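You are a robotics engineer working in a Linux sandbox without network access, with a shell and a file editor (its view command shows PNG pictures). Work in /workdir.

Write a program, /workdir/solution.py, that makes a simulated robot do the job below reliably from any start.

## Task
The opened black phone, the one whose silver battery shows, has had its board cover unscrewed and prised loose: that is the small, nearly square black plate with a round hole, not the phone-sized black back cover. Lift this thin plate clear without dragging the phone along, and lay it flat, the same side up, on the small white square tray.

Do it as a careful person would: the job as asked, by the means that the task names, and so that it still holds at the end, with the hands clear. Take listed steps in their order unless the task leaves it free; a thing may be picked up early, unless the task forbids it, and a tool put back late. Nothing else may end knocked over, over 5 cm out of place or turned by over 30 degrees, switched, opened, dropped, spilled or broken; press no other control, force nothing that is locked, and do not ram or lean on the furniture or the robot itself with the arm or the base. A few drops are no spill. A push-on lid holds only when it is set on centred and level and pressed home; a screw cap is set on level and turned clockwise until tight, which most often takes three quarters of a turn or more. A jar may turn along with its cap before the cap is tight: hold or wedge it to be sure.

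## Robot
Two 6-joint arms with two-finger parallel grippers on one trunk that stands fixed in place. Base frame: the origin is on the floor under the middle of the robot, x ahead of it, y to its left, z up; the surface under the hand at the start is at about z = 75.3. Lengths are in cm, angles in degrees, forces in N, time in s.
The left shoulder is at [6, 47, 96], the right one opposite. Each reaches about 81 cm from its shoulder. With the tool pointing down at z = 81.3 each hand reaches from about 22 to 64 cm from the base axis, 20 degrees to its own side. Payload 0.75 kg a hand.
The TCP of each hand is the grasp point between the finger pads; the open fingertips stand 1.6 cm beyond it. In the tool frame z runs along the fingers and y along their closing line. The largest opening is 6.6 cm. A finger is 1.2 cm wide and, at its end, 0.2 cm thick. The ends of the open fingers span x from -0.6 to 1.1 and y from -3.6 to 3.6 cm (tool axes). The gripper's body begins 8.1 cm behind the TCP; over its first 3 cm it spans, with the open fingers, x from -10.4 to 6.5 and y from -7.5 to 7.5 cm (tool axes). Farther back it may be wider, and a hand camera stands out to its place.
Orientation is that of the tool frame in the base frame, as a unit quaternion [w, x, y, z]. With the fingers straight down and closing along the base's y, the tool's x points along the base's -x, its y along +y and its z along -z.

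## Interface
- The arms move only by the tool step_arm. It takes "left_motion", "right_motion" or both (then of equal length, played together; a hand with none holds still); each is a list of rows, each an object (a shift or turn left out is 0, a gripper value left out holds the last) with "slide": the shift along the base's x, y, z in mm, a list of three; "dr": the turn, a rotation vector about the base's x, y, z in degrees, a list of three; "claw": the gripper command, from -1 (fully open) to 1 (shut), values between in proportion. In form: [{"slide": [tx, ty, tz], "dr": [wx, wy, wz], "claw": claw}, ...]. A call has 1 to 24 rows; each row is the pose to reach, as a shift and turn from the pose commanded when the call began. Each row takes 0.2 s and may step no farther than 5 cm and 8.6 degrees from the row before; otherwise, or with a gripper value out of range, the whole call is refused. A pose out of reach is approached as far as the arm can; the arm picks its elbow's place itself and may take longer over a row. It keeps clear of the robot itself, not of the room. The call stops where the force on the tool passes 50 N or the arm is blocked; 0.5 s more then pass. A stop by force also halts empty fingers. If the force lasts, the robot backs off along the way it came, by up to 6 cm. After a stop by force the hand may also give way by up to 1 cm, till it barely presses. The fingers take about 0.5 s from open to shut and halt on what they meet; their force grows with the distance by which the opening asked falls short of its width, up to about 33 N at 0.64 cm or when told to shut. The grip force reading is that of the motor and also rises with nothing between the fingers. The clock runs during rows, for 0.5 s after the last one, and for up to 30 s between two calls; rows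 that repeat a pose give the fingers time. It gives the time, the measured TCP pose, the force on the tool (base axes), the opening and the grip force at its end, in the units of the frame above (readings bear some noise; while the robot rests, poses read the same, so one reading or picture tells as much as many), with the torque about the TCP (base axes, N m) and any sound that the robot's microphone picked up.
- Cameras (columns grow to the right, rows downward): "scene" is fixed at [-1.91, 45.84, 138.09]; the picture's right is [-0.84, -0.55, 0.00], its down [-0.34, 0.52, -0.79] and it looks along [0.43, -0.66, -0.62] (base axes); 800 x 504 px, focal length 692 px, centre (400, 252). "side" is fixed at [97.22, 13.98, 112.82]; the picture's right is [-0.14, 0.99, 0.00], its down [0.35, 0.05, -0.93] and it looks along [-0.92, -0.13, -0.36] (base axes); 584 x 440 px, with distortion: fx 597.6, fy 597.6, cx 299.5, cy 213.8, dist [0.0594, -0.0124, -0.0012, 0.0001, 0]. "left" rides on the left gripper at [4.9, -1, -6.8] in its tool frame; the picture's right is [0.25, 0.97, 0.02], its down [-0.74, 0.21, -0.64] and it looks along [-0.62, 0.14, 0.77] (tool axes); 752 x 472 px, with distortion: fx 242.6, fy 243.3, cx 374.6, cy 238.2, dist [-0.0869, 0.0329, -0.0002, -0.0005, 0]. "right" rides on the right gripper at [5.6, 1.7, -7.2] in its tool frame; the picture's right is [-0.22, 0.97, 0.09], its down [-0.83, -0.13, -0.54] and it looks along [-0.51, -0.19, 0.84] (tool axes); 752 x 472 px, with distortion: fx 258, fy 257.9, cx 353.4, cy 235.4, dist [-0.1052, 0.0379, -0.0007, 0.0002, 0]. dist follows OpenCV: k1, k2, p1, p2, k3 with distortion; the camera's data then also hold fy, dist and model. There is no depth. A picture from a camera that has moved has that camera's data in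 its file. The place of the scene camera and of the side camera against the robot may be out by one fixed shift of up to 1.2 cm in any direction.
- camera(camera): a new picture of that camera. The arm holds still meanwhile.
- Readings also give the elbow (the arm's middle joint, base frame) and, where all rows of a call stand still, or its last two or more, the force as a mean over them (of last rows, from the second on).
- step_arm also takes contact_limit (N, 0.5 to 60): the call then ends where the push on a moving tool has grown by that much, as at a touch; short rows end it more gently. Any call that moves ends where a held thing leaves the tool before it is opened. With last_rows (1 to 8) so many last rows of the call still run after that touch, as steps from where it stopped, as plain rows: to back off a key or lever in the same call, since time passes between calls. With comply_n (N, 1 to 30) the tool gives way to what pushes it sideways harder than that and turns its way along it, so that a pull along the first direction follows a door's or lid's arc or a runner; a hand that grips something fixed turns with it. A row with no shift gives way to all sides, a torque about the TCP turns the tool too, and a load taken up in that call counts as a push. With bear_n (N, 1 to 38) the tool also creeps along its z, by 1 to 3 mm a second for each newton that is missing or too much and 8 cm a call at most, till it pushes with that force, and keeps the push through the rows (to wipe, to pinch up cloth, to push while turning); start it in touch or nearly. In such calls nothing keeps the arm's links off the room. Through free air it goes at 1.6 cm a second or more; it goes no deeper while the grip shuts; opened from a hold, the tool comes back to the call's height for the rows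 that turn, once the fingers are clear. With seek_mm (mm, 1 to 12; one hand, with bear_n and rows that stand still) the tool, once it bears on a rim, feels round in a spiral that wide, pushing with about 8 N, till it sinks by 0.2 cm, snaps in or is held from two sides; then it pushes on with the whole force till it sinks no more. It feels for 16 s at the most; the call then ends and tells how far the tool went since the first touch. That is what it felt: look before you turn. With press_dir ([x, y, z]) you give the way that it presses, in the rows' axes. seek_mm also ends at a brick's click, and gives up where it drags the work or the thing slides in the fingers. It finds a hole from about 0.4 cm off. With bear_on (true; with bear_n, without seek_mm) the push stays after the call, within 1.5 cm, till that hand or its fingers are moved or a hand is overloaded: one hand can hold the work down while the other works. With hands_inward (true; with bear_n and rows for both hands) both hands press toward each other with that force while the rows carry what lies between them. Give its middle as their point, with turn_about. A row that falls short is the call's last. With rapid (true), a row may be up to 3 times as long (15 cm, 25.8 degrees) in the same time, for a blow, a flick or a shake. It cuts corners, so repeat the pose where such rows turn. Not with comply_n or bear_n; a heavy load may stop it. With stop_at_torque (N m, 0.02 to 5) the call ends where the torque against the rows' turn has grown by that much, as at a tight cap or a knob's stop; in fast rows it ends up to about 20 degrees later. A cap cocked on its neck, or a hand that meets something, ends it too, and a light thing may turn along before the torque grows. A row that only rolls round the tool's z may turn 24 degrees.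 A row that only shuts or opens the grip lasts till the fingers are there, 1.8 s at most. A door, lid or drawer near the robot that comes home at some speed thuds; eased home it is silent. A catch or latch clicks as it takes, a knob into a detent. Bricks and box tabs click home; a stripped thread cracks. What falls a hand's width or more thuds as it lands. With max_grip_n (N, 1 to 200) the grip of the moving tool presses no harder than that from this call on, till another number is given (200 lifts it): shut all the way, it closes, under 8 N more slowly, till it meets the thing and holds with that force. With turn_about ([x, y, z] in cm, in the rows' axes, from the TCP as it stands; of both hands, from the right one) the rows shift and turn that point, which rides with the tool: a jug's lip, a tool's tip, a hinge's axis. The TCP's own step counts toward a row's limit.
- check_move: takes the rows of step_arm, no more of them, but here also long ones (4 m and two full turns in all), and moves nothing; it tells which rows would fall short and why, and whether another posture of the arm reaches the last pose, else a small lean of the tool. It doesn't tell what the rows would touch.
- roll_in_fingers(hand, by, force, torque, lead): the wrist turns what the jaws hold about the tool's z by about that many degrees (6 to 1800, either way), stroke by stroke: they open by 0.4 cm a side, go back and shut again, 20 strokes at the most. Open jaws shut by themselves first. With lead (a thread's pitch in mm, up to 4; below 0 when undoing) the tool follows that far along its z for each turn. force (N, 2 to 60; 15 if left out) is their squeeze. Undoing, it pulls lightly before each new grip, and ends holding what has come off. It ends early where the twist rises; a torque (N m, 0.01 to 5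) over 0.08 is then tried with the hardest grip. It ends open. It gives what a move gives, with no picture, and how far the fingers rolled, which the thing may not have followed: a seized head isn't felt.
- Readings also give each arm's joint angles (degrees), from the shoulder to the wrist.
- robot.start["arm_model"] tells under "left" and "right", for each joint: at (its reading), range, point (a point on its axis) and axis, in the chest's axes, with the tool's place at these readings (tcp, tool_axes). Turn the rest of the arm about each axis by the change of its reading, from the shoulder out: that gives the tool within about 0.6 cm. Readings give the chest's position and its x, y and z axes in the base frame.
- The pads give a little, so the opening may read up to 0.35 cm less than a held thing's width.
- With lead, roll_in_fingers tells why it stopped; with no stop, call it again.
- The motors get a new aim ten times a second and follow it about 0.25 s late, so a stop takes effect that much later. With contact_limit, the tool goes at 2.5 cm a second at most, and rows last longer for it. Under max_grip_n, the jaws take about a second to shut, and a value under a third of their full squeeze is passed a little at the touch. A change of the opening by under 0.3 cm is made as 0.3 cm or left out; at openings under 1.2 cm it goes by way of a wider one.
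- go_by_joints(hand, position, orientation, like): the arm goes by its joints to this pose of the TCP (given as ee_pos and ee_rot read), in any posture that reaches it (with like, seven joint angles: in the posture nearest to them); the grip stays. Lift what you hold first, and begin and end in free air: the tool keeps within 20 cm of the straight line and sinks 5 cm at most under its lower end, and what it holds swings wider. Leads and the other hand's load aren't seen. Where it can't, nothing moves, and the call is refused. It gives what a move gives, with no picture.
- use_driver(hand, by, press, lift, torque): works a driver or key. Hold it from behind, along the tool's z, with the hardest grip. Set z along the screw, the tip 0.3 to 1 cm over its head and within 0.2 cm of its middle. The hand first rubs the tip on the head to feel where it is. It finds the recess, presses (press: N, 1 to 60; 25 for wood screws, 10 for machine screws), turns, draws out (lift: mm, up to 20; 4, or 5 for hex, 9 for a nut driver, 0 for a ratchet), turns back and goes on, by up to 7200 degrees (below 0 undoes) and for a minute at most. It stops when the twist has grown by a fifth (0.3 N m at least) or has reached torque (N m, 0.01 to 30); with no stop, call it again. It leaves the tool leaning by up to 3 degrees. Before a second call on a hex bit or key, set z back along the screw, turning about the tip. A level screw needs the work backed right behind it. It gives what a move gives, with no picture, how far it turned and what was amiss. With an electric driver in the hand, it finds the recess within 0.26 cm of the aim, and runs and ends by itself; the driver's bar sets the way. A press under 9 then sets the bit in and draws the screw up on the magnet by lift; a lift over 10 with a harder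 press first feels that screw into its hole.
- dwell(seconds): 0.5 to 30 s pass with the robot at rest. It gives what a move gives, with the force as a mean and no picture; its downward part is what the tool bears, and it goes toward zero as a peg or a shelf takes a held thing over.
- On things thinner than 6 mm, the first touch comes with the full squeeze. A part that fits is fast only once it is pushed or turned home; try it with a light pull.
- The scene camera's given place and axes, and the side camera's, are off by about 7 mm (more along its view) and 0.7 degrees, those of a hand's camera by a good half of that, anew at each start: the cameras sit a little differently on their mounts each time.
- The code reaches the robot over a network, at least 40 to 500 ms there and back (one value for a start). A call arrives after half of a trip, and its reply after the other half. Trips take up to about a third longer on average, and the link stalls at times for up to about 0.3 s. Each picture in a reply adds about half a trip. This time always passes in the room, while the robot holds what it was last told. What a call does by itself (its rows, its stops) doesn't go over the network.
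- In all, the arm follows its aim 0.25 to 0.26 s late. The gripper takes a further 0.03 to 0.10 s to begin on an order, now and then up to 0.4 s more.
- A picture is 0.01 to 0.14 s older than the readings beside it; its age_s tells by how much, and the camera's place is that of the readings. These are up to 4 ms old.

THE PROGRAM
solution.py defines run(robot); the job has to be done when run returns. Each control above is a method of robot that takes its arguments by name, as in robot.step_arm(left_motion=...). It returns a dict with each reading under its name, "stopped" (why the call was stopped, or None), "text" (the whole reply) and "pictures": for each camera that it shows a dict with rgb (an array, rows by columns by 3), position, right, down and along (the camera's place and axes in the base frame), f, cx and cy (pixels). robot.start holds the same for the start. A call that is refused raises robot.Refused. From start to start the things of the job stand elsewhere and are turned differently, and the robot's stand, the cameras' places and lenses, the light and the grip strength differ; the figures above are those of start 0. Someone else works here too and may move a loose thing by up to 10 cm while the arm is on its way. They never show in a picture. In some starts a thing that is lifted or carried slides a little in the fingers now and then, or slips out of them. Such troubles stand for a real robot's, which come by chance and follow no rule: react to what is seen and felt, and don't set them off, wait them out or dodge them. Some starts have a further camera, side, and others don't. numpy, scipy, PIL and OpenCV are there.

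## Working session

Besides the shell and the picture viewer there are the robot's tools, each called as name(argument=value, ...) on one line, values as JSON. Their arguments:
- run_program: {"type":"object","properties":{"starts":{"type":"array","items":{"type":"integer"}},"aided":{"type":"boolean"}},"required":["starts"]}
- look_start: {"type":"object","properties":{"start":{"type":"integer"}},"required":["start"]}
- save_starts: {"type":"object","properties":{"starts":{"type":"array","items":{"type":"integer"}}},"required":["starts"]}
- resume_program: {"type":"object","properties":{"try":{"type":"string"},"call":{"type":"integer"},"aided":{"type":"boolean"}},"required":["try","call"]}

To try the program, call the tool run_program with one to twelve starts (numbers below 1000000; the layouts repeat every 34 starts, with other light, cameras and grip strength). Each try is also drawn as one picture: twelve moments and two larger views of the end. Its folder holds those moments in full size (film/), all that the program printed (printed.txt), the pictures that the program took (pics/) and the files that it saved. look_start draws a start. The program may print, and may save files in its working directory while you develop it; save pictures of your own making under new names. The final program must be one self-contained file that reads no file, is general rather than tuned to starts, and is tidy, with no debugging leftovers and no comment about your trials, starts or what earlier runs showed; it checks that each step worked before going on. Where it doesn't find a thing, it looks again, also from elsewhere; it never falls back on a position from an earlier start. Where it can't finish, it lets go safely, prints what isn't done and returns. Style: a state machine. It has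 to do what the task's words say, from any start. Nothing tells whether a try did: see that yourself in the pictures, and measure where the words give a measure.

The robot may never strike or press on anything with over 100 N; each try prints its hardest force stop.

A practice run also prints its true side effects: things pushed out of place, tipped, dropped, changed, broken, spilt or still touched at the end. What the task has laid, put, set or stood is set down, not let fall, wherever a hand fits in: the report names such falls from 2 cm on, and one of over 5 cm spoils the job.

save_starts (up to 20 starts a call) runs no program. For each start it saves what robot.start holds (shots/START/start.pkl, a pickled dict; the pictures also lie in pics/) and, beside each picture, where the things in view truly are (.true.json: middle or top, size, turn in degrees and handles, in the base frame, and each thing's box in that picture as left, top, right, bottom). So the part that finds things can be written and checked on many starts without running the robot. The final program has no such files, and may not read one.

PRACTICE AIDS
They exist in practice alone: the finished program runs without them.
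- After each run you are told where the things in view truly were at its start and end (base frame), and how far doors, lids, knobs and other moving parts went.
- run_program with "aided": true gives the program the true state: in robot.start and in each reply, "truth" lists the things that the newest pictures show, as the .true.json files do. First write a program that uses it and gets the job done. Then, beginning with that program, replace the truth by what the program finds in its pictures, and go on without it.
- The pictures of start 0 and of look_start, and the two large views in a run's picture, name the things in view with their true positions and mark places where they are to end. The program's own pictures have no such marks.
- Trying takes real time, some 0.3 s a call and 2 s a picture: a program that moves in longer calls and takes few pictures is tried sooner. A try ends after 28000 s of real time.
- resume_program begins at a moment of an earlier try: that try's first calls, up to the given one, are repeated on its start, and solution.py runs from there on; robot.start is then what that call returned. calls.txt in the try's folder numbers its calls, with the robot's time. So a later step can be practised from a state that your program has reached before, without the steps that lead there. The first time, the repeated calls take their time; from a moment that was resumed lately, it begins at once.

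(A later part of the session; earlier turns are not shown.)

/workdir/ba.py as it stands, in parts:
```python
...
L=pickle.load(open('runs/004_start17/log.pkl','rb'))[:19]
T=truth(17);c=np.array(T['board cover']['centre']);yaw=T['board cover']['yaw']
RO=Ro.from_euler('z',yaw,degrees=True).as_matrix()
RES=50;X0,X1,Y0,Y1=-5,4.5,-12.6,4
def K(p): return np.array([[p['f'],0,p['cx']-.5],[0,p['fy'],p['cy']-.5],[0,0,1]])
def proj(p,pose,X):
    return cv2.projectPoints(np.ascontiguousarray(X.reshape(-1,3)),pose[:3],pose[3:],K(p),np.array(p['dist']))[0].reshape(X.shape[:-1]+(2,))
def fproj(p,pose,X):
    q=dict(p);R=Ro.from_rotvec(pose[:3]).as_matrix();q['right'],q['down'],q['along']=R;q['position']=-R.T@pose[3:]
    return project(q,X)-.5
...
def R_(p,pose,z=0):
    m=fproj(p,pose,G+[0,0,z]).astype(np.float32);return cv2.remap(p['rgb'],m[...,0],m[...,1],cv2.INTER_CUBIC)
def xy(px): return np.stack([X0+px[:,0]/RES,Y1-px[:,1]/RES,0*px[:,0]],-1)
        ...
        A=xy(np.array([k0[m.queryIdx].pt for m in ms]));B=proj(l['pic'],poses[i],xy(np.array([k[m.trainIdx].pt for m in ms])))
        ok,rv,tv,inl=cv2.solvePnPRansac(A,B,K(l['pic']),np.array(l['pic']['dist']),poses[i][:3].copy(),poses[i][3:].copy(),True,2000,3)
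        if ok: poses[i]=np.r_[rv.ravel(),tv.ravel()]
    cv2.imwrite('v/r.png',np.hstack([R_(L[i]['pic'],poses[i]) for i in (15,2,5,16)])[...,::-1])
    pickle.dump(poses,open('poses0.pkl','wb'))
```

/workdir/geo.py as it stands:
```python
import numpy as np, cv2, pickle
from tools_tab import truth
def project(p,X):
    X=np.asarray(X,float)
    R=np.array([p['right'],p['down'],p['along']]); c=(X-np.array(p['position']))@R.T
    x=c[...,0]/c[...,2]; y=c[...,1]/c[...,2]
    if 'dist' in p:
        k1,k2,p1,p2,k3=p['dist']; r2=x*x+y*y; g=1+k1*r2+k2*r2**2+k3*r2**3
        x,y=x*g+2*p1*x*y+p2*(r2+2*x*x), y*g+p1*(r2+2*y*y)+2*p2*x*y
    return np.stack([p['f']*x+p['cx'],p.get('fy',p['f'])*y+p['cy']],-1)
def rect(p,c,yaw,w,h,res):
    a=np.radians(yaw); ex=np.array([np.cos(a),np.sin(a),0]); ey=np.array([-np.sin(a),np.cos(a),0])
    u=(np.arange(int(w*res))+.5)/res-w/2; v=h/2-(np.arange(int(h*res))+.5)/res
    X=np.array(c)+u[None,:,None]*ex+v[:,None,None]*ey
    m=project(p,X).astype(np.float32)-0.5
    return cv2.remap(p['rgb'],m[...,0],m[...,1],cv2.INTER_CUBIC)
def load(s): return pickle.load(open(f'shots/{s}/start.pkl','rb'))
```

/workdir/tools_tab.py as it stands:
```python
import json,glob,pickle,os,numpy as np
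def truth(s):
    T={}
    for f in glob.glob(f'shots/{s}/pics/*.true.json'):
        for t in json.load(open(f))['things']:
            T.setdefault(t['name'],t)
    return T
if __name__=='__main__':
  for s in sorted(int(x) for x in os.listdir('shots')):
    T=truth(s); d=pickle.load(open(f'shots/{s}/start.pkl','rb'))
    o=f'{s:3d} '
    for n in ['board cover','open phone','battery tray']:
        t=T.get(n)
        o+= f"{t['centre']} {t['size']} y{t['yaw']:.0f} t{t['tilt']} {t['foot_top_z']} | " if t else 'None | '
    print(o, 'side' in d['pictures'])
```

View /workdir/v/r.png

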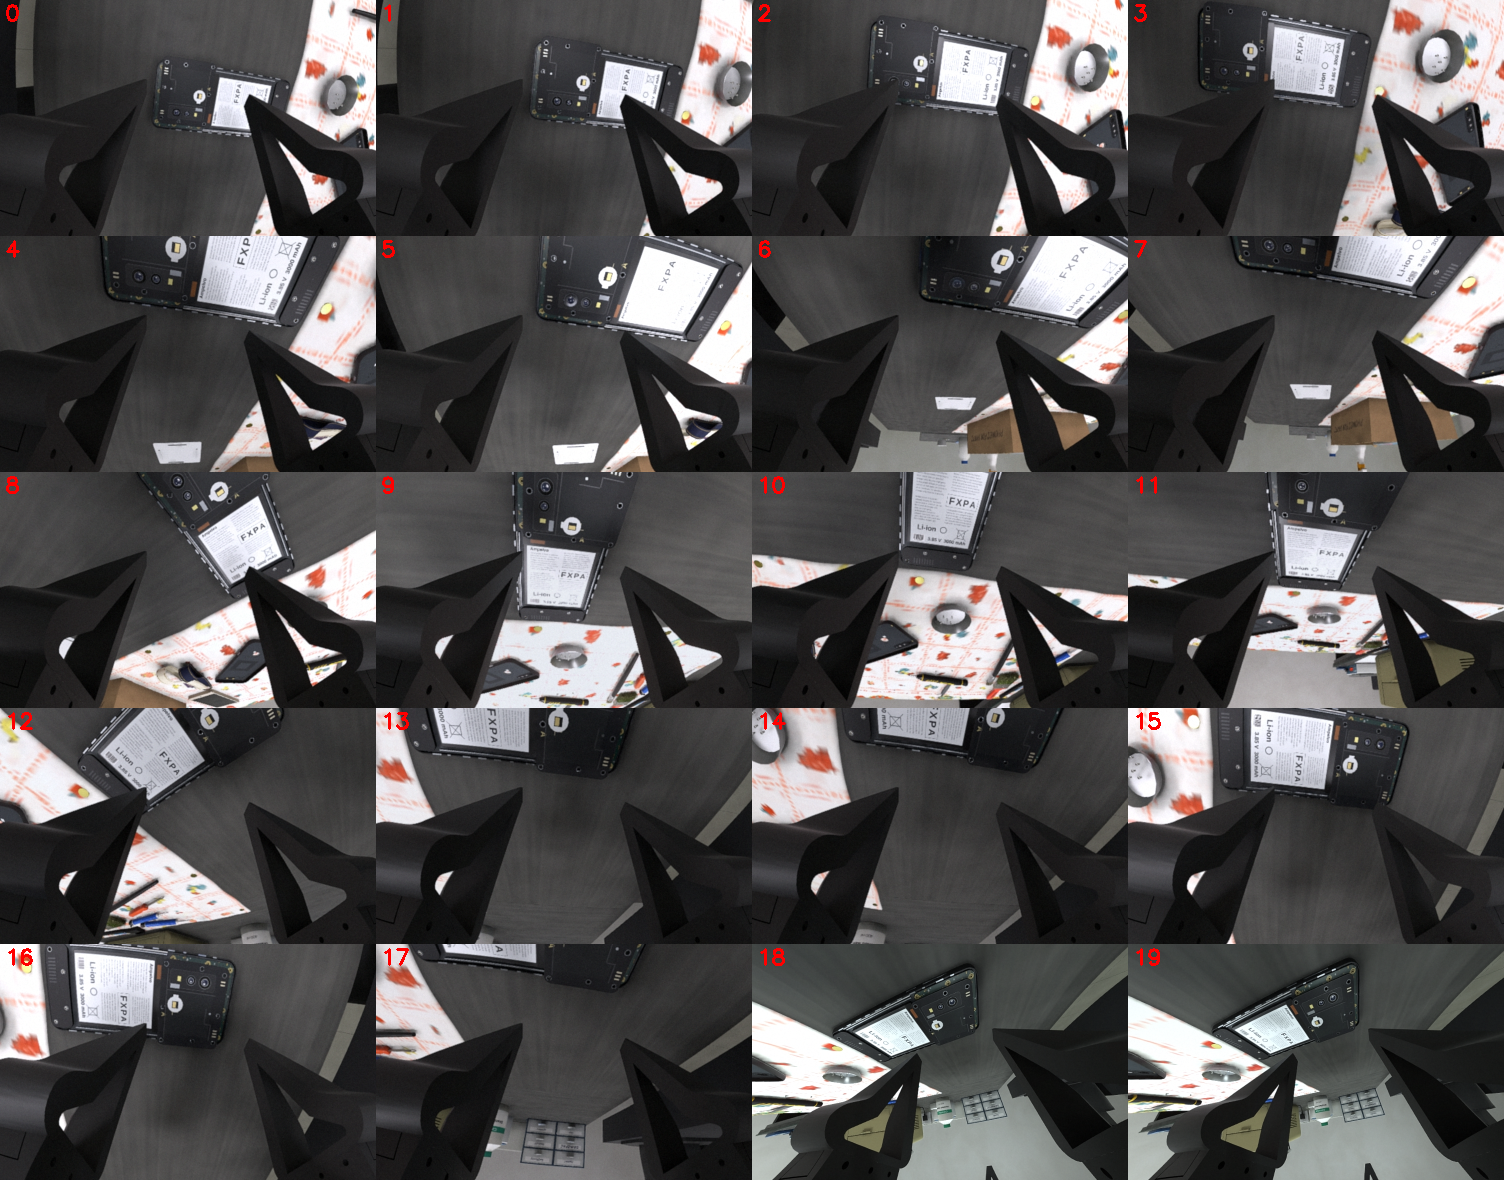

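```bash
cd /workdir && python3 - <<'E'
s=open('ba.py').read()
s=s.replace("        if ok: poses","        print(i,len(ms),ok and len(inl),end='; ')\n        if ok and len(inl)>15: poses").replace("        ms=[","        if d is None: continue\n        ms=[").replace("        A=xy(","        if len(ms)<8: continue\n        A=xy(")
s=s.replace("ok,rv,tv,inl=cv2.solvePnPRansac(A,B,K(l['pic']),np.array(l['pic']['dist']),poses[i][:3].copy(),poses[i][3:].copy(),True,2000,3)",
"H,mk=cv2.findHomography(np.array([k0[m.queryIdx].pt for m in ms]),np.array([k[m.trainIdx].pt for m in ms]),cv2.RANSAC,5);inl=np.flatnonzero(mk);ok,rv,tv=cv2.solvePnP(A[inl],B[inl],K(l['pic']),np.array(l['pic']['dist']),poses[i][:3].copy(),poses[i][3:].copy(),True)")
open('ba.py','w').write(s)
E
python3 ba.py; cat > ba2.py <<'E'
from ba import *
from scipy.sparse import lil_matrix
poses=np.array(pickle.load(open('poses0.pkl','rb')))
use=[0,1,2,3,4,5,6,8,9,10,11,12,13,14,15,16,18]
g=lambda im:np.sqrt(cv2.cvtColor(im,cv2.COLOR_RGB2GRAY)/np.float32(255))
for rnd in range(3):
    ims={i:cv2.GaussianBlur(g(R_(L[i]['pic'],poses[i])),(0,0),1.2) for i in use}
    obs=[];P=[]
    for ref in (15,2,1):
        pts=cv2.goodFeaturesToTrack(ims[ref],150,0.02,14)[:,0].astype(int)
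        for x,y in pts:
            h=13;S=14
            if min(x,y)<h+S or x>=len(u)-h-S or y>=len(v)-h-S: continue
            t=ims[ref][y-h:y+h+1,x-h:x+h+1];o=[]
            for i in use:
                r=cv2.matchTemplate(ims[i][y-h-S:y+h+S+1,x-h-S:x+h+S+1],t,cv2.TM_CCOEFF_NORMED);_,m,_,(a,b)=cv2.minMaxLoc(r)
                if m<.9 or not(0<a<2*S and 0<b<2*S):continue
                gx=(r[b,a+1]-r[b,a-1])/2;gy=(r[b+1,a]-r[b-1,a])/2;hxy=(r[b+1,a+1]+r[b-1,a-1]-r[b+1,a-1]-r[b-1,a+1])/4
                d=-np.linalg.solve([[r[b,a+1]+r[b,a-1]-2*m,hxy],[hxy,r[b+1,a]+r[b-1,a]-2*m]],[gx,gy])
                o.append((i,len(P),*proj(L[i]['pic'],poses[i],xy(np.array([[x+a-S+d[0],y+b-S+d[1]]])))[0]))
            if len(o)>=4: obs+=o;P.append(xy(np.array([[x,y]]))[0])
    obs=np.array(obs);P=np.array(P);vi=obs[:,0].astype(int);pi=obs[:,1].astype(int);n=len(L)
    def f(x):
        po=x[:6*n].reshape(n,6);X=x[6*n:].reshape(-1,3);r=np.zeros((len(obs),2))
        for i in use:
            m=vi==i
            if m.any(): r[m]=fproj(L[i]['pic'],po[i],X[pi[m]])-obs[m,2:]
        return r
    x=np.r_[poses.ravel(),P.ravel()]
    for it in range(25):
        r=f(x);w=1/np.sqrt(1+(r**2).sum(1)/(0.3 if it>5 else 2)**2);J=lil_matrix((2*len(obs),len(x)));rows=np.arange(len(obs))
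        for k in range(9):
            dx=np.zeros(len(x))
            if k<6: dx[k:6*n:6]=1e-5;col=vi*6+k
            else: dx[6*n+k-6::3]=1e-5;col=6*n+pi*3+k-6
            d=(f(x+dx)-r)/1e-5*w[:,None];J[2*rows,col]=d[:,0];J[2*rows+1,col]=d[:,1]
        J=J.tocsr();x-=np.linalg.solve((J.T@J).toarray()+1e-1*np.eye(len(x)),J.T@(r*w[:,None]).ravel())
    print(len(P),len(obs),np.median(np.linalg.norm(f(x),axis=1)),np.bincount(vi))
    poses=x[:6*n].reshape(n,6);X=x[6*n:].reshape(-1,3)
    def plane(Q):
        w=np.ones(len(Q))
        for _ in range(30):
            A=np.c_[Q[:,:2],np.ones(len(Q))];co=np.linalg.lstsq(A*w[:,None],Q[:,2]*w,rcond=None)[0];e=Q[:,2]-A@co;w=1/np.sqrt(1+(e/.01)**2)
        return co,np.median(abs(e))
    bat=(X[:,1]<-3.8)&(X[:,1]>-9.5)&(abs(X[:,0]+.5)<2.6)
    co,e=plane(X[bat]);print('battery',co,e)
    nn=np.array([-co[0],-co[1],1]);Rr=Ro.align_vectors([[0,0,1]],[nn/np.linalg.norm(nn)])[0].as_matrix();o=np.array([0,0,co[2]])
    X=(X-o)@Rr.T
    for i in range(n):
        R=Ro.from_rotvec(poses[i,:3]).as_matrix();poses[i]=np.r_[Ro.from_matrix(R@Rr.T).as_rotvec(),poses[i,3:]+R@o]
    cov=(abs(X[:,1])<2.6)&(abs(X[:,0])<3.2);print('cover',plane(X[cov]))
pickle.dump((poses,X),open('poses1.pkl','wb'))
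im=cv2.resize(R_(L[15]['pic'],poses[15]),None,fx=1.3,fy=1.3)
seen=[]
for p in X:
    if all(np.linalg.norm(p[:2]-q[:2])>.55 for q in seen):
        seen.append(p);cv2.putText(im,'%d'%round(p[2]*100),(int((p[0]-X0)*RES*1.3),int((Y1-p[1])*RES*1.3)),0,.42,(255,60,0),1)
cv2.imwrite('v/r.png',np.hstack([im,cv2.resize(R_(L[2]['pic'],poses[2]),None,fx=1.3,fy=1.3)])[...,::-1])
E
python3 ba2.py
```

```text
0 165 77; 1 178 84; 2 186 100; 3 212 133; 4 254 132; 5 163 65; 6 177 84; 7 159 69; 8 219 101; 9 190 90; 10 169 88; 11 148 57; 12 233 118; 13 215 89; 14 201 90; 15 1319 1319; 16 313 191; 17 94 10; 18 189 97; 0 171 77; 1 165 83; 2 223 106; 3 237 141; 4 231 136; 5 170 73; 6 197 80; 7 160 55; 8 213 104; 9 176 78; 10 196 99; 11 167 62; 12 233 118; 13 207 80; 14 189 82; 15 1319 1319; 16 295 192; 17 94 10; 18 196 90; 349 3702 0.12369653148131167 [237 285 296 241 214 210 174   0 261 231 157 182 172 148 140 273 290   0
 191]
battery [-0.00934253 -0.00271208  0.01333233] 0.002919176645612146
cover (array([-0.0093473 , -0.0126982 ,  0.12320358]), np.float64(0.013867371716487706))
354 3810 0.12521644914402597 [244 288 305 250 220 206 176   0 261 237 166 191 181 154 154 282 288   0
 207]
battery [-0.00708256 -0.00333451  0.01286905] 0.002305792667579419
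cover (array([-0.00986176, -0.01243684,  0.12429927]), np.float64(0.014432683213851522))
348 3698 0.12330559821181915 [232 283 291 242 215 202 169   0 254 234 152 189 163 154 153 278 281   0
 206]
battery [-0.00479507 -0.00086872  0.02562044] 0.00261406714310701
cover (array([-0.00538014, -0.01556759,  0.12000831]), np.float64(0.014995447752413626))
```

View /workdir/v/r.png

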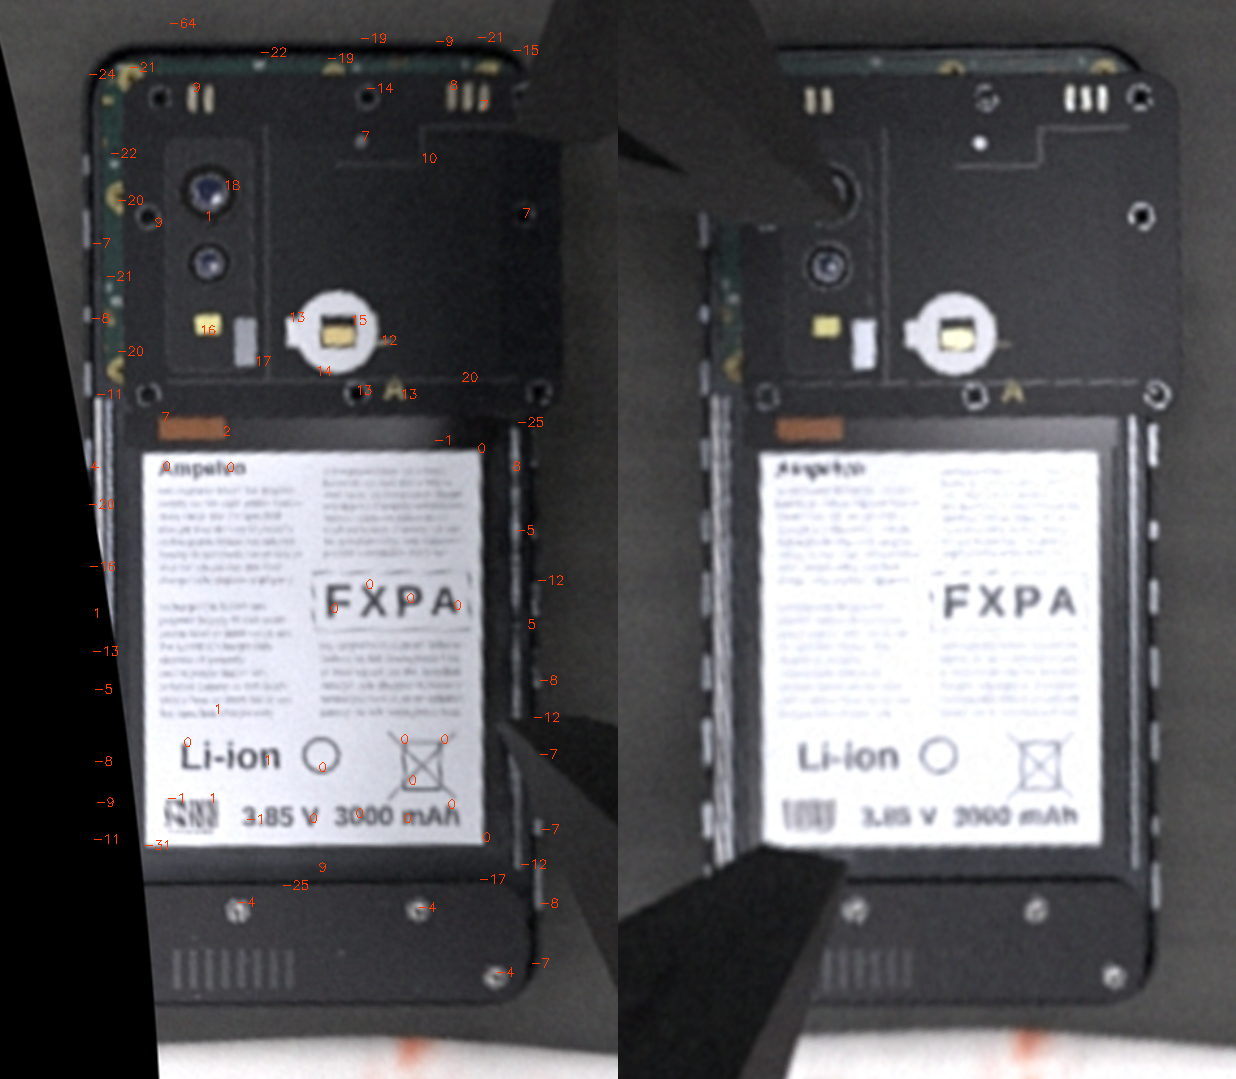

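```bash
cd /workdir && cat > ba3.py <<'E'
from ba import *
poses,X=pickle.load(open('poses1.pkl','rb'))
RS=120
uu=np.arange(-4*RS,4*RS)/RS;vv=-np.arange(-int(3.6*RS),int(3.6*RS))/RS
x,y=np.meshgrid(uu,vv);P=np.stack([x,y,0.10-0.0125*y],-1)
acc=[]
for i in (0,1,2,3,5,9,15,16,8):
    m=fproj(L[i]['pic'],poses[i],P).astype(np.float32);im=cv2.remap(L[i]['pic']['rgb'].astype(np.float32),m[...,0],m[...,1],cv2.INTER_CUBIC,borderValue=[np.nan]*3);acc.append(im)
im=np.nan_to_num(np.nanmedian(acc,0)).clip(0,255);np.save('covertop.npy',im)
im=(np.sqrt(im/255)*330-70).clip(0,255).astype(np.uint8)
for k in range(-3,4):
    for j in range(-3,4):
        cv2.drawMarker(im,(int((k+4)*RS),int((3.6-j)*RS)),(255,0,0),cv2.MARKER_CROSS,7)
cv2.imwrite('v/r.png',im[...,::-1])
# scale check against arm readings
A=np.array([-Ro.from_rotvec(poses[i,:3]).as_matrix().T@poses[i,3:] for i in range(17) if i!=7]);B=np.array([L[i]['pic']['position'] for i in range(17) if i!=7])
print('scale',np.sqrt(((B-B.mean(0))**2).sum()/((A-A.mean(0))**2).sum()))
np.set_printoptions(precision=2,suppress=True)
for i in range(19):
    p=L[i]['pic'];Rn=np.array([p['right'],p['down'],p['along']]);Rt=Ro.from_rotvec(poses[i,:3]).as_matrix()@RO.T
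    print(i,Ro.from_matrix(Rt.T@Rn).as_rotvec(degrees=True),c-Rt.T@poses[i,3:]-p['position'])
E
python3 ba3.py 2>&1 | grep -v Warn
```

```text
scale 0.9481679357551072
0 [ 0.17 -2.59 -0.12] [-0.83  0.12 -0.  ]
1 [ 0.06 -2.66 -0.15] [-0.86  0.14  0.01]
2 [ 0.3  -2.62  0.03] [-0.88  0.14  0.03]
3 [ 0.55 -2.47  0.19] [-0.9   0.19  0.04]
4 [ 0.39 -2.07  0.03] [-0.81  0.28 -0.03]
5 [ 0.22 -2.02 -0.07] [-0.78  0.25 -0.06]
6 [ 0.47 -1.57 -0.13] [-0.84  0.36 -0.18]
7 [ 0.5  -0.09 -0.46] [-0.55  0.5  -0.11]
8 [ 0.47 -2.36  0.06] [-0.99 -0.01 -0.23]
9 [ 0.9  -2.37 -0.11] [-0.88 -0.37 -0.25]
10 [ 1.1  -2.56  0.08] [-0.96 -0.37 -0.3 ]
11 [ 0.08 -2.03 -0.67] [-0.94 -0.54 -0.22]
12 [ 1.17 -2.3  -0.14] [-0.62 -0.53 -0.21]
13 [ 1.03 -1.96 -0.35] [-0.24 -0.48 -0.04]
14 [ 1.36 -1.83 -0.23] [-0.25 -0.48 -0.05]
15 [ 1.55 -1.44 -0.09] [-0.41 -0.39 -0.04]
16 [ 1.38 -1.53 -0.18] [-0.39 -0.38 -0.03]
17 [1.21 0.42 0.  ] [ 0.08 -0.22 -0.13]
18 [-1.75  0.62  1.01] [ 0.66 -0.32 -0.3 ]
```

View /workdir/v/r.png

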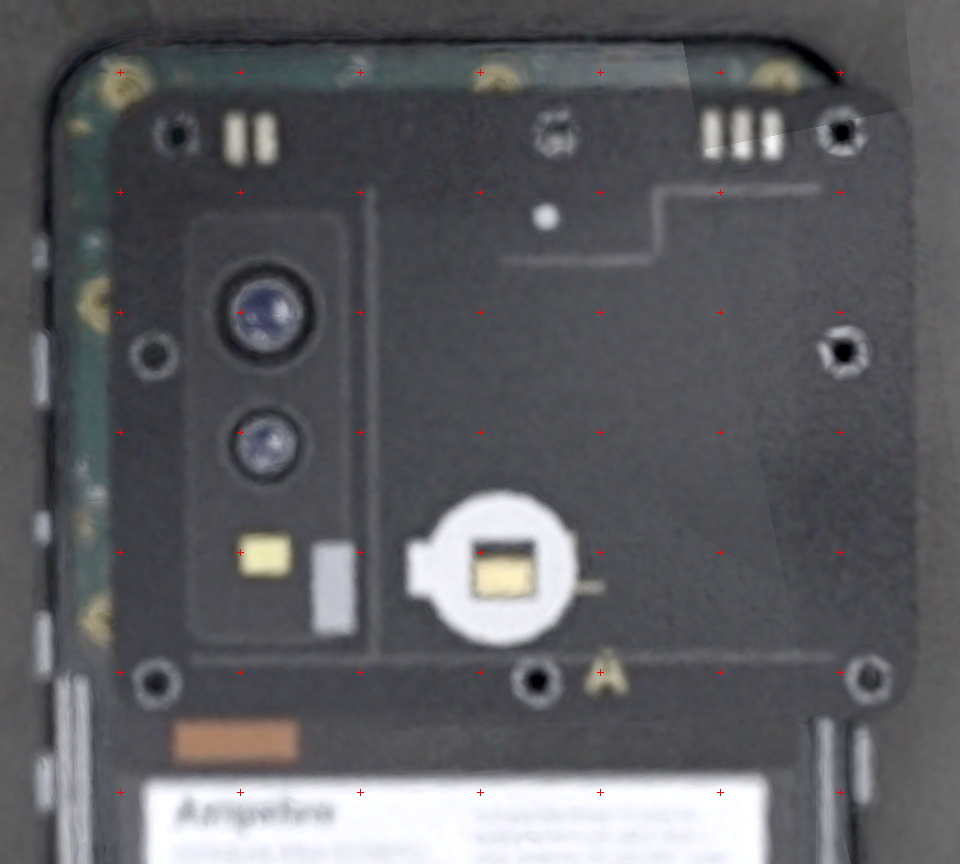

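```bash
cd /workdir && python3 -c "
from geo import *
from scipy.spatial.transform import Rotation as Ro
L=pickle.load(open('runs/004_start17/log.pkl','rb'));L0=pickle.load(open('runs/003_start0/log.pkl','rb'))
ims=[]
for l in (L[10],L[12],L0[2],L[18]):
  row=[]
  for sg in (-1,1):
    p=l['pic'];W=lambda x:l['p']+l['R']@np.array(x)
    a=project(p,W([.6,sg*l['w']/2,1.6]));b=project(p,W([-.6,sg*l['w']/2,1.6]))
    o=((a+b)/2-[45,35]).astype(int);im=cv2.resize(p['rgb'][o[1]:o[1]+90,o[0]:o[0]+90],None,fx=4,fy=4,interpolation=cv2.INTER_CUBIC)
    im=((im/255)**.5*330-30).clip(0,255).astype(np.uint8)
    for q in(a,b):cv2.circle(im,tuple(((q-o)*4).astype(int).tolist()),3,(255,0,0),1)
    row.append(im)
  ims.append(np.vstack(row))
cv2.imwrite('v/r.png',np.hstack(ims)[...,::-1])
"
```

```text
(no output)
```

View /workdir/v/r.png

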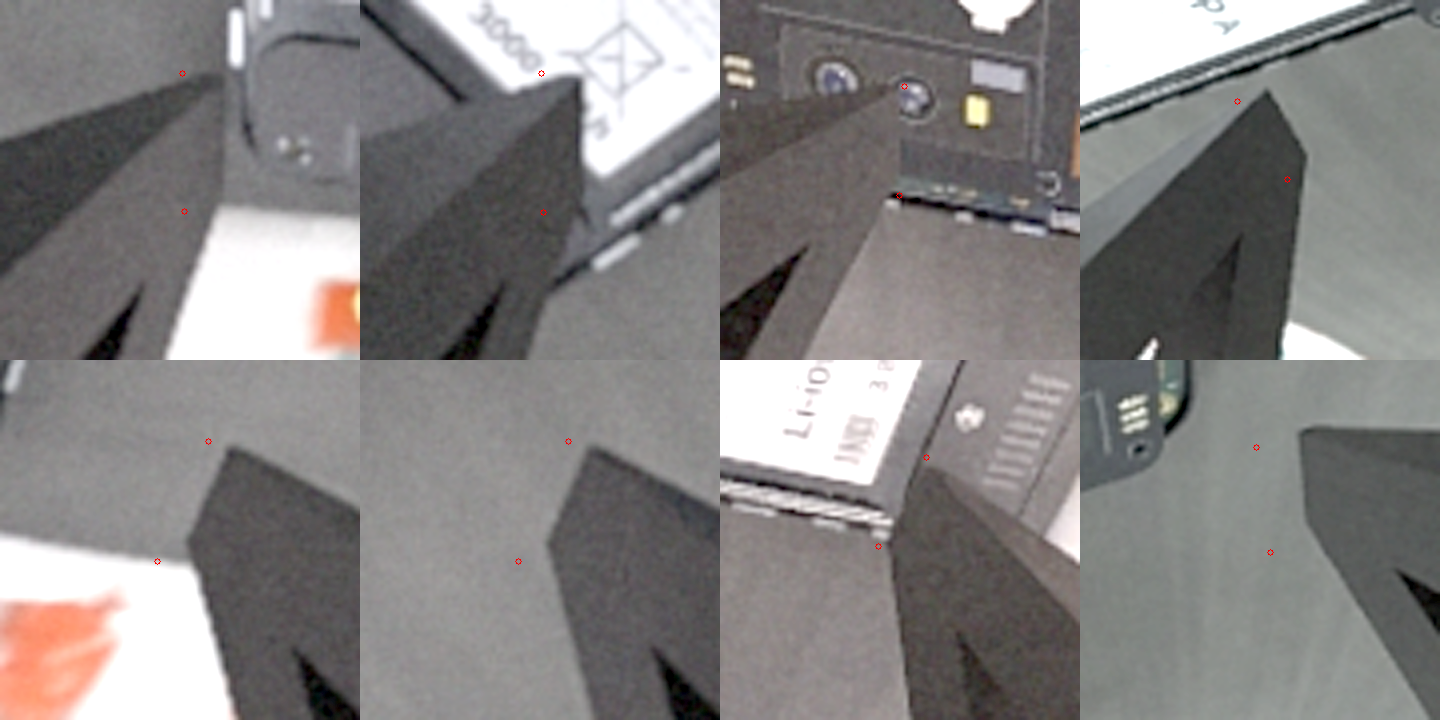

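```bash
cd /workdir && cat > fing.py <<'E'
from geo import *
from scipy.spatial.transform import Rotation as Ro
from scipy.optimize import least_squares
from scipy.ndimage import map_coordinates as mc
np.set_printoptions(precision=3,suppress=True,linewidth=200)
def toolcam(p,pos,R):
    q=dict(p);q['position']=R.T@(p['position']-pos)
    for k in('right','down','along'):q[k]=R.T@p[k]
    return q
L=pickle.load(open('runs/004_start17/log.pkl','rb'));l=L[12];p=toolcam(l['pic'],l['p'],l['R']);w=l['w']
O={sg:((project(p,[.6,sg*w/2,1.6])+project(p,[-.6,sg*w/2,1.6]))/2-[45,35]).astype(int) for sg in(-1,1)}
M={1:np.array([[230,87],[188,183],[230,360],[360,147]])/4+O[1],-1:np.array([[220,77],[223,190],[168,360],[0,140]])/4+O[-1]}
def f(x):
    d=x[:3];a,k,k2,m=x[3:];r=[]
    for s in(-1,1):
        A=project(p,d+[a,s*w/2,1.6]);B=project(p,d+[-a,s*w/2,1.6]);C=project(p,d+[-a-2*k,s*w/2,-.4]);D=project(p,d+[a+2*k2,s*(w/2+2*m),-.4])
        cr=lambda u,v:(u[0]*v[1]-u[1]*v[0])/np.linalg.norm(u)
        r+=[*(A-M[s][0]),*(B-M[s][1]),cr(C-B,M[s][2]-B),cr(D-A,M[s][3]-A)]
    return r+[(k-k2)*10]
r=least_squares(f,[0,0,0,.6,.3,.3,.4]);print(r.x,r.fun)
sh0=np.r_[r.x[3:],0.0]
def segs(sh,w):
    a,k,k2,m,th=sh;S=[]
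    for s in(-1,1):
        y=s*w/2
        for P,Q,ts in(([a,y,1.6],[-a,y,1.6],np.linspace(.2,.8,12)),([-a,y,1.6],[-a-k,y,.6],np.linspace(.2,3,20)),([a,y+s*th,1.6],[a+k2,y+s*(th+m),.6],np.linspace(.15,1.5,16))):
            P=np.array(P);Q=np.array(Q);S+=[(P+t*(Q-P),Q-P) for t in ts]
    return np.array(S)
data=[]
for s in range(40):
    d=load(s)
    for h in('left','right'):
        q=d[h+'_ee_rot'];p=toolcam(d['pictures'][h],d[h+'_ee_pos'],Ro.from_quat([*q[1:],q[0]]).as_matrix());w=d[h+'_grip_width']
        g=cv2.GaussianBlur(p['rgb'].astype(np.float32).mean(2),(0,0),.9);gx=cv2.Sobel(g,-1,1,0)/8;gy=cv2.Sobel(g,-1,0,1)/8
        S=segs(sh0,w);u=project(p,S[:,0]);t=project(p,S[:,0]+.01*S[:,1])-u;n=np.c_[t[:,1],-t[:,0]];n/=np.linalg.norm(n,axis=1)[:,None]
        ray=np.array([0,0,1.6])-p['position'];ray/=np.linalg.norm(ray);e1=np.cross([0,1,0],ray);e1/=np.linalg.norm(e1);e2=np.cross(ray,e1)
        G=np.stack(np.meshgrid(np.arange(-.9,.9,.05),np.arange(-.9,.9,.05),np.arange(-1.2,1.21,.15)),-1).reshape(-1,3)@np.array([e1,e2,ray])
        U=project(p,S[None,:,0]+G[:,None]).astype(int);U[...,0]=U[...,0].clip(0,751);U[...,1]=U[...,1].clip(0,471)
        v=abs(gx[U[...,1],U[...,0]]*n[:,0]+gy[U[...,1],U[...,0]]*n[:,1]);v2=abs(gx[U[...,1],U[...,0]]*n[:,1]-gy[U[...,1],U[...,0]]*n[:,0])
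        sc=(v/(v+2*v2+2)).mean(1);off=G[sc.argmax()]
        u=project(p,S[:,0]+off);ts=np.arange(-2.5,2.51,.1);Q=u[:,None]+ts[None,:,None]*n[:,None]-.5
        pr=abs(mc(gx,[Q[...,1],Q[...,0]],order=3)*n[:,:1]+mc(gy,[Q[...,1],Q[...,0]],order=3)*n[:,1:]);b=pr.argmax(1);ok=(pr.max(1)>2.5)&(b>0)&(b<len(ts)-1)
        data.append([p,w,np.r_[off,0,0,0],u+ts[b][:,None]*n,n,ok,sc.max()])
print(np.array([d[-1] for d in data]))
def res(sh,d,x):
    S=segs(sh,d[1])[:,0];S=Ro.from_rotvec(x[3:],degrees=True).apply(S-[0,0,1.6])+[0,0,1.6]+x[:3]
    return np.r_[((project(d[0],S)-d[3])*d[4]).sum(1)*d[5],x[3:]*1.5]
from scipy.sparse import block_diag,hstack
N=len(res(sh0,data[0],data[0][2]))
sp=hstack([np.ones((N*80,5)),block_diag([np.ones((N,6))]*80)])
r=least_squares(lambda x:np.concatenate([res(x[:5],d,x[5+6*i:11+6*i]) for i,d in enumerate(data)]),np.r_[sh0,np.concatenate([d[2] for d in data])],jac_sparsity=sp,loss='soft_l1',f_scale=.3,max_nfev=60,x_scale='jac')
X=r.x[5:].reshape(-1,6);print(r.x[:5],X.mean(0),X.std(0),X[::2].mean(0),X[1::2].mean(0),abs(X).max(0),np.median(abs(r.fun)));print(np.median(r.fun.reshape(80,-1),0)[:48])
E
python3 fing.py
```

```text
[0.048 0.243 0.123 0.488 0.236 0.238 0.433] [-0.489  0.376 -1.272  0.204  1.542 -0.004 -0.298 -0.578 -0.208 -0.359  0.635 -0.013 -0.019]
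[0.757 0.73  0.804 0.808 0.83  0.703 0.665 0.736 0.813 0.75  0.78  0.785 0.777 0.753 0.755 0.776 0.773 0.743 0.755 0.63  0.751 0.65  0.788 0.754 0.817 0.707 0.818 0.681 0.769 0.753 0.774 0.748 0.748
 0.793 0.772 0.73  0.787 0.785 0.716 0.755 0.793 0.699 0.751 0.776 0.718 0.751 0.741 0.749 0.809 0.668 0.785 0.786 0.75  0.717 0.81  0.736 0.811 0.706 0.76  0.496 0.747 0.681 0.825 0.806 0.492 0.745
 0.799 0.694 0.759 0.764 0.774 0.697 0.717 0.741 0.803 0.801 0.786 0.685 0.811 0.736]
[ 0.545  0.162  0.251  0.304 -0.162] [ 0.386 -0.068  0.014  0.135  0.059  0.047] [0.343 0.221 0.392 1.502 0.437 0.401] [ 0.34  -0.035  0.03  -1.237  0.051 -0.124] [ 0.432 -0.101 -0.001  1.508  0.067  0.219] [1.307 0.644 0.989 2.754 1.569 1.173] 0.09760948166756811
[ 0.041  0.014  0.003  0.005  0.007 -0.001  0.012  0.     0.001 -0.016 -0.003 -0.002 -0.082 -0.064 -0.061 -0.095 -0.049 -0.041 -0.001  0.012  0.041  0.02   0.     0.018  0.03   0.029  0.016  0.
  0.     0.     0.     0.    -0.03   0.021  0.018  0.013  0.027  0.022  0.008  0.031  0.018  0.009  0.009 -0.008 -0.017  0.011 -0.005  0.   ]
```

```bash
cd /workdir && cat > fing2.py <<'E'
from geo import *
from scipy.spatial.transform import Rotation as Ro
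from scipy.ndimage import map_coordinates as mc
np.set_printoptions(precision=3,suppress=True,linewidth=200)
def toolcam(p,pos,R):
    q=dict(p);q['position']=R.T@(p['position']-pos)
    for k in('right','down','along'):q[k]=R.T@p[k]
    return q
sh=np.array([.49,.49,.236,0,.238,.433,0,0])
def segs(sh,w):
    a,b,k,e,k2,m,dw,dz=sh;S=[]
    for s in(-1,1):
        y=s*(w/2+dw)
        for P,Q,ts in(([a,y,1.6],[-b,y,1.6+dz],np.linspace(.2,.8,12)),([-b,y,1.6+dz],[-b-k,y+s*e,.6],np.linspace(.25,3,20)),([a,y,1.6],[a+k2,y+s*m,.6],np.linspace(.2,1.5,16))):
            P=np.array(P);Q=np.array(Q);S.append(np.stack([P+ts[:,None]*(Q-P),0*ts[:,None]+Q-P],1))
    return np.concatenate(S)
def grad(p):
    g=cv2.GaussianBlur(p['rgb'].astype(np.float32).mean(2),(0,0),.9);return cv2.Sobel(g,-1,1,0)/8,cv2.Sobel(g,-1,0,1)/8
def mv(S,x): return Ro.from_rotvec(x[3:],degrees=True).apply(S-[0,0,1.6])+[0,0,1.6]+x[:3]
def un(p,w,x):
    S=segs(sh,w);u=project(p,mv(S[:,0],x));t=project(p,mv(S[:,0]+.01*S[:,1],x))-u;n=np.c_[t[:,1],-t[:,0]];return u,n/np.linalg.norm(n,axis=1)[:,None]
def coarse(p,w):
    gx,gy=grad(p);S=segs(sh,w);u,n=un(p,w,np.zeros(6))
    ray=np.array([0,0,1.6])-p['position'];ray/=np.linalg.norm(ray);e1=np.cross([0,1,0],ray);e1/=np.linalg.norm(e1);e2=np.cross(ray,e1)
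    G=np.stack(np.meshgrid(np.arange(-.9,.9,.05),np.arange(-.9,.9,.05),np.arange(-1.2,1.21,.15)),-1).reshape(-1,3)@np.array([e1,e2,ray])
    U=project(p,S[None,:,0]+G[:,None]).astype(int);U[...,0]=U[...,0].clip(0,751);U[...,1]=U[...,1].clip(0,471)
    v=abs(gx[U[...,1],U[...,0]]*n[:,0]+gy[U[...,1],U[...,0]]*n[:,1]);v2=abs(gx[U[...,1],U[...,0]]*n[:,1]-gy[U[...,1],U[...,0]]*n[:,0])
    sc=(v/(v+2*v2+2)).mean(1);return np.r_[G[sc.argmax()],0,0,0],sc.max()
def meas(p,w,x):
    gx,gy=grad(p);u,n=un(p,w,x);ts=np.arange(-2.5,2.51,.1);Q=u[:,None]+ts[None,:,None]*n[:,None]-.5
    pr=abs(mc(gx,[Q[...,1],Q[...,0]],order=3)*n[:,:1]+mc(gy,[Q[...,1],Q[...,0]],order=3)*n[:,1:]);b=pr.argmax(1);ok=(pr.max(1)>2.5)&(b>0)&(b<len(ts)-1)
    return p,w,u+ts[b][:,None]*n,n,ok
groups=[];X=[]
for s in range(40):
    d=load(s)
    for h in('left','right'):
        q=d[h+'_ee_rot'];p=toolcam(d['pictures'][h],d[h+'_ee_pos'],Ro.from_quat([*q[1:],q[0]]).as_matrix());w=d[h+'_grip_width']
        x,sc=coarse(p,w)
        if sc>.6: groups.append([(p,w)]);X.append(x)
L0=pickle.load(open('runs/003_start0/log.pkl','rb'))
groups.append([(toolcam(l['pic'],l['p'],l['R']),l['w']) for l in [L0[i] for i in (4,7,8,9,11)]]);X.append(X[0].copy())
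X=np.array(X)
def res(sh,g,x):
    return np.concatenate([((project(p,mv(segs(sh,w)[:,0],x))-u)*n).sum(1)*ok/.6 for p,w,u,n,ok in g]+[x[:3]/.25,x[3:]/.25])
for rnd in range(3):
    D=[[meas(p,w,x) for p,w in g] for g,x in zip(groups,X)]
    for it in range(5):
        n=8+6*len(D);H=np.zeros((n,n));b=np.zeros(n);RR=[]
        for i,g in enumerate(D):
            v=np.r_[sh,X[i]];r=res(sh,g,X[i]);J=np.array([(res((v+e)[:8],g,(v+e)[8:])-r)/1e-4 for e in np.eye(14)*1e-4]).T
            w=1/(1+r**2);w[-6:]=1;ix=np.r_[0:8,8+6*i:14+6*i];H[np.ix_(ix,ix)]+=J.T@(J*w[:,None]);b[ix]+=J.T@(r*w);RR.append(r[:96]*.6)
        H[4,4]+=1e2;H[2,2]+=1e2;H[2,4]-=1e2;H[4,2]-=1e2;b[4]+=1e2*(sh[4]-sh[2]);b[2]-=1e2*(sh[4]-sh[2])
        d=-np.linalg.solve(H,b);sh=sh+d[:8];X+=d[8:].reshape(-1,6)
    lf=np.array([g[0][0]['position'][1]<0 for g in groups])
    print(sh,np.sqrt(np.diag(np.linalg.inv(H)))[:8],'\n',X.std(0),X[lf].mean(0),X[~lf].mean(0),abs(X).max(0),np.median(np.abs(RR)))
print(np.median(RR,0).round(2))
E
python3 fing2.py
```

```text
[ 0.878  0.17   0.314  0.073  0.179  0.503  0.005 -0.003] [0.03  0.031 0.004 0.002 0.004 0.013 0.007 0.008] 
 [0.344 0.227 0.38  0.155 0.09  0.238] [-0.043 -0.016 -0.005 -0.054  0.005  0.138] [ 0.043 -0.127 -0.037  0.091 -0.005 -0.132] [1.001 0.672 1.008 0.403 0.199 0.743] 0.08625327995336707
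[ 0.877  0.174  0.328  0.084  0.172  0.517  0.007 -0.008] [0.029 0.03  0.004 0.002 0.005 0.013 0.006 0.008] 
 [0.344 0.228 0.38  0.167 0.097 0.239] [-0.043 -0.015  0.001 -0.035  0.012  0.139] [ 0.043 -0.129 -0.03   0.091 -0.011 -0.12 ] [1.004 0.673 1.008 0.436 0.261 0.727] 0.09441863584457555
[ 0.876  0.175  0.327  0.084  0.172  0.515  0.007 -0.009] [0.029 0.03  0.004 0.002 0.005 0.013 0.006 0.008] 
 [0.344 0.228 0.38  0.168 0.097 0.238] [-0.043 -0.014  0.003 -0.036  0.013  0.14 ] [ 0.043 -0.129 -0.029  0.091 -0.012 -0.12 ] [1.003 0.673 1.008 0.419 0.26  0.73 ] 0.09926553137640126
[ 0.1   0.09  0.01  0.01  0.    0.    0.    0.   -0.    0.   -0.01 -0.01 -0.   -0.   -0.   -0.   -0.01 -0.01 -0.   -0.   -0.   -0.01 -0.01  0.   -0.01 -0.01  0.    0.01  0.    0.    0.01  0.   -0.
  0.    0.01  0.01  0.01  0.    0.01  0.   -0.    0.01  0.   -0.    0.   -0.   -0.    0.01 -0.01 -0.01 -0.01 -0.01  0.    0.   -0.    0.01  0.01  0.01  0.02  0.09  0.   -0.    0.    0.   -0.    0.
 -0.    0.    0.01  0.01  0.    0.01 -0.08 -0.08 -0.01 -0.01  0.   -0.   -0.02 -0.01  0.11  0.01  0.01 -0.    0.    0.01  0.09  0.01 -0.   -0.    0.   -0.01 -0.    0.    0.01  0.  ]
```

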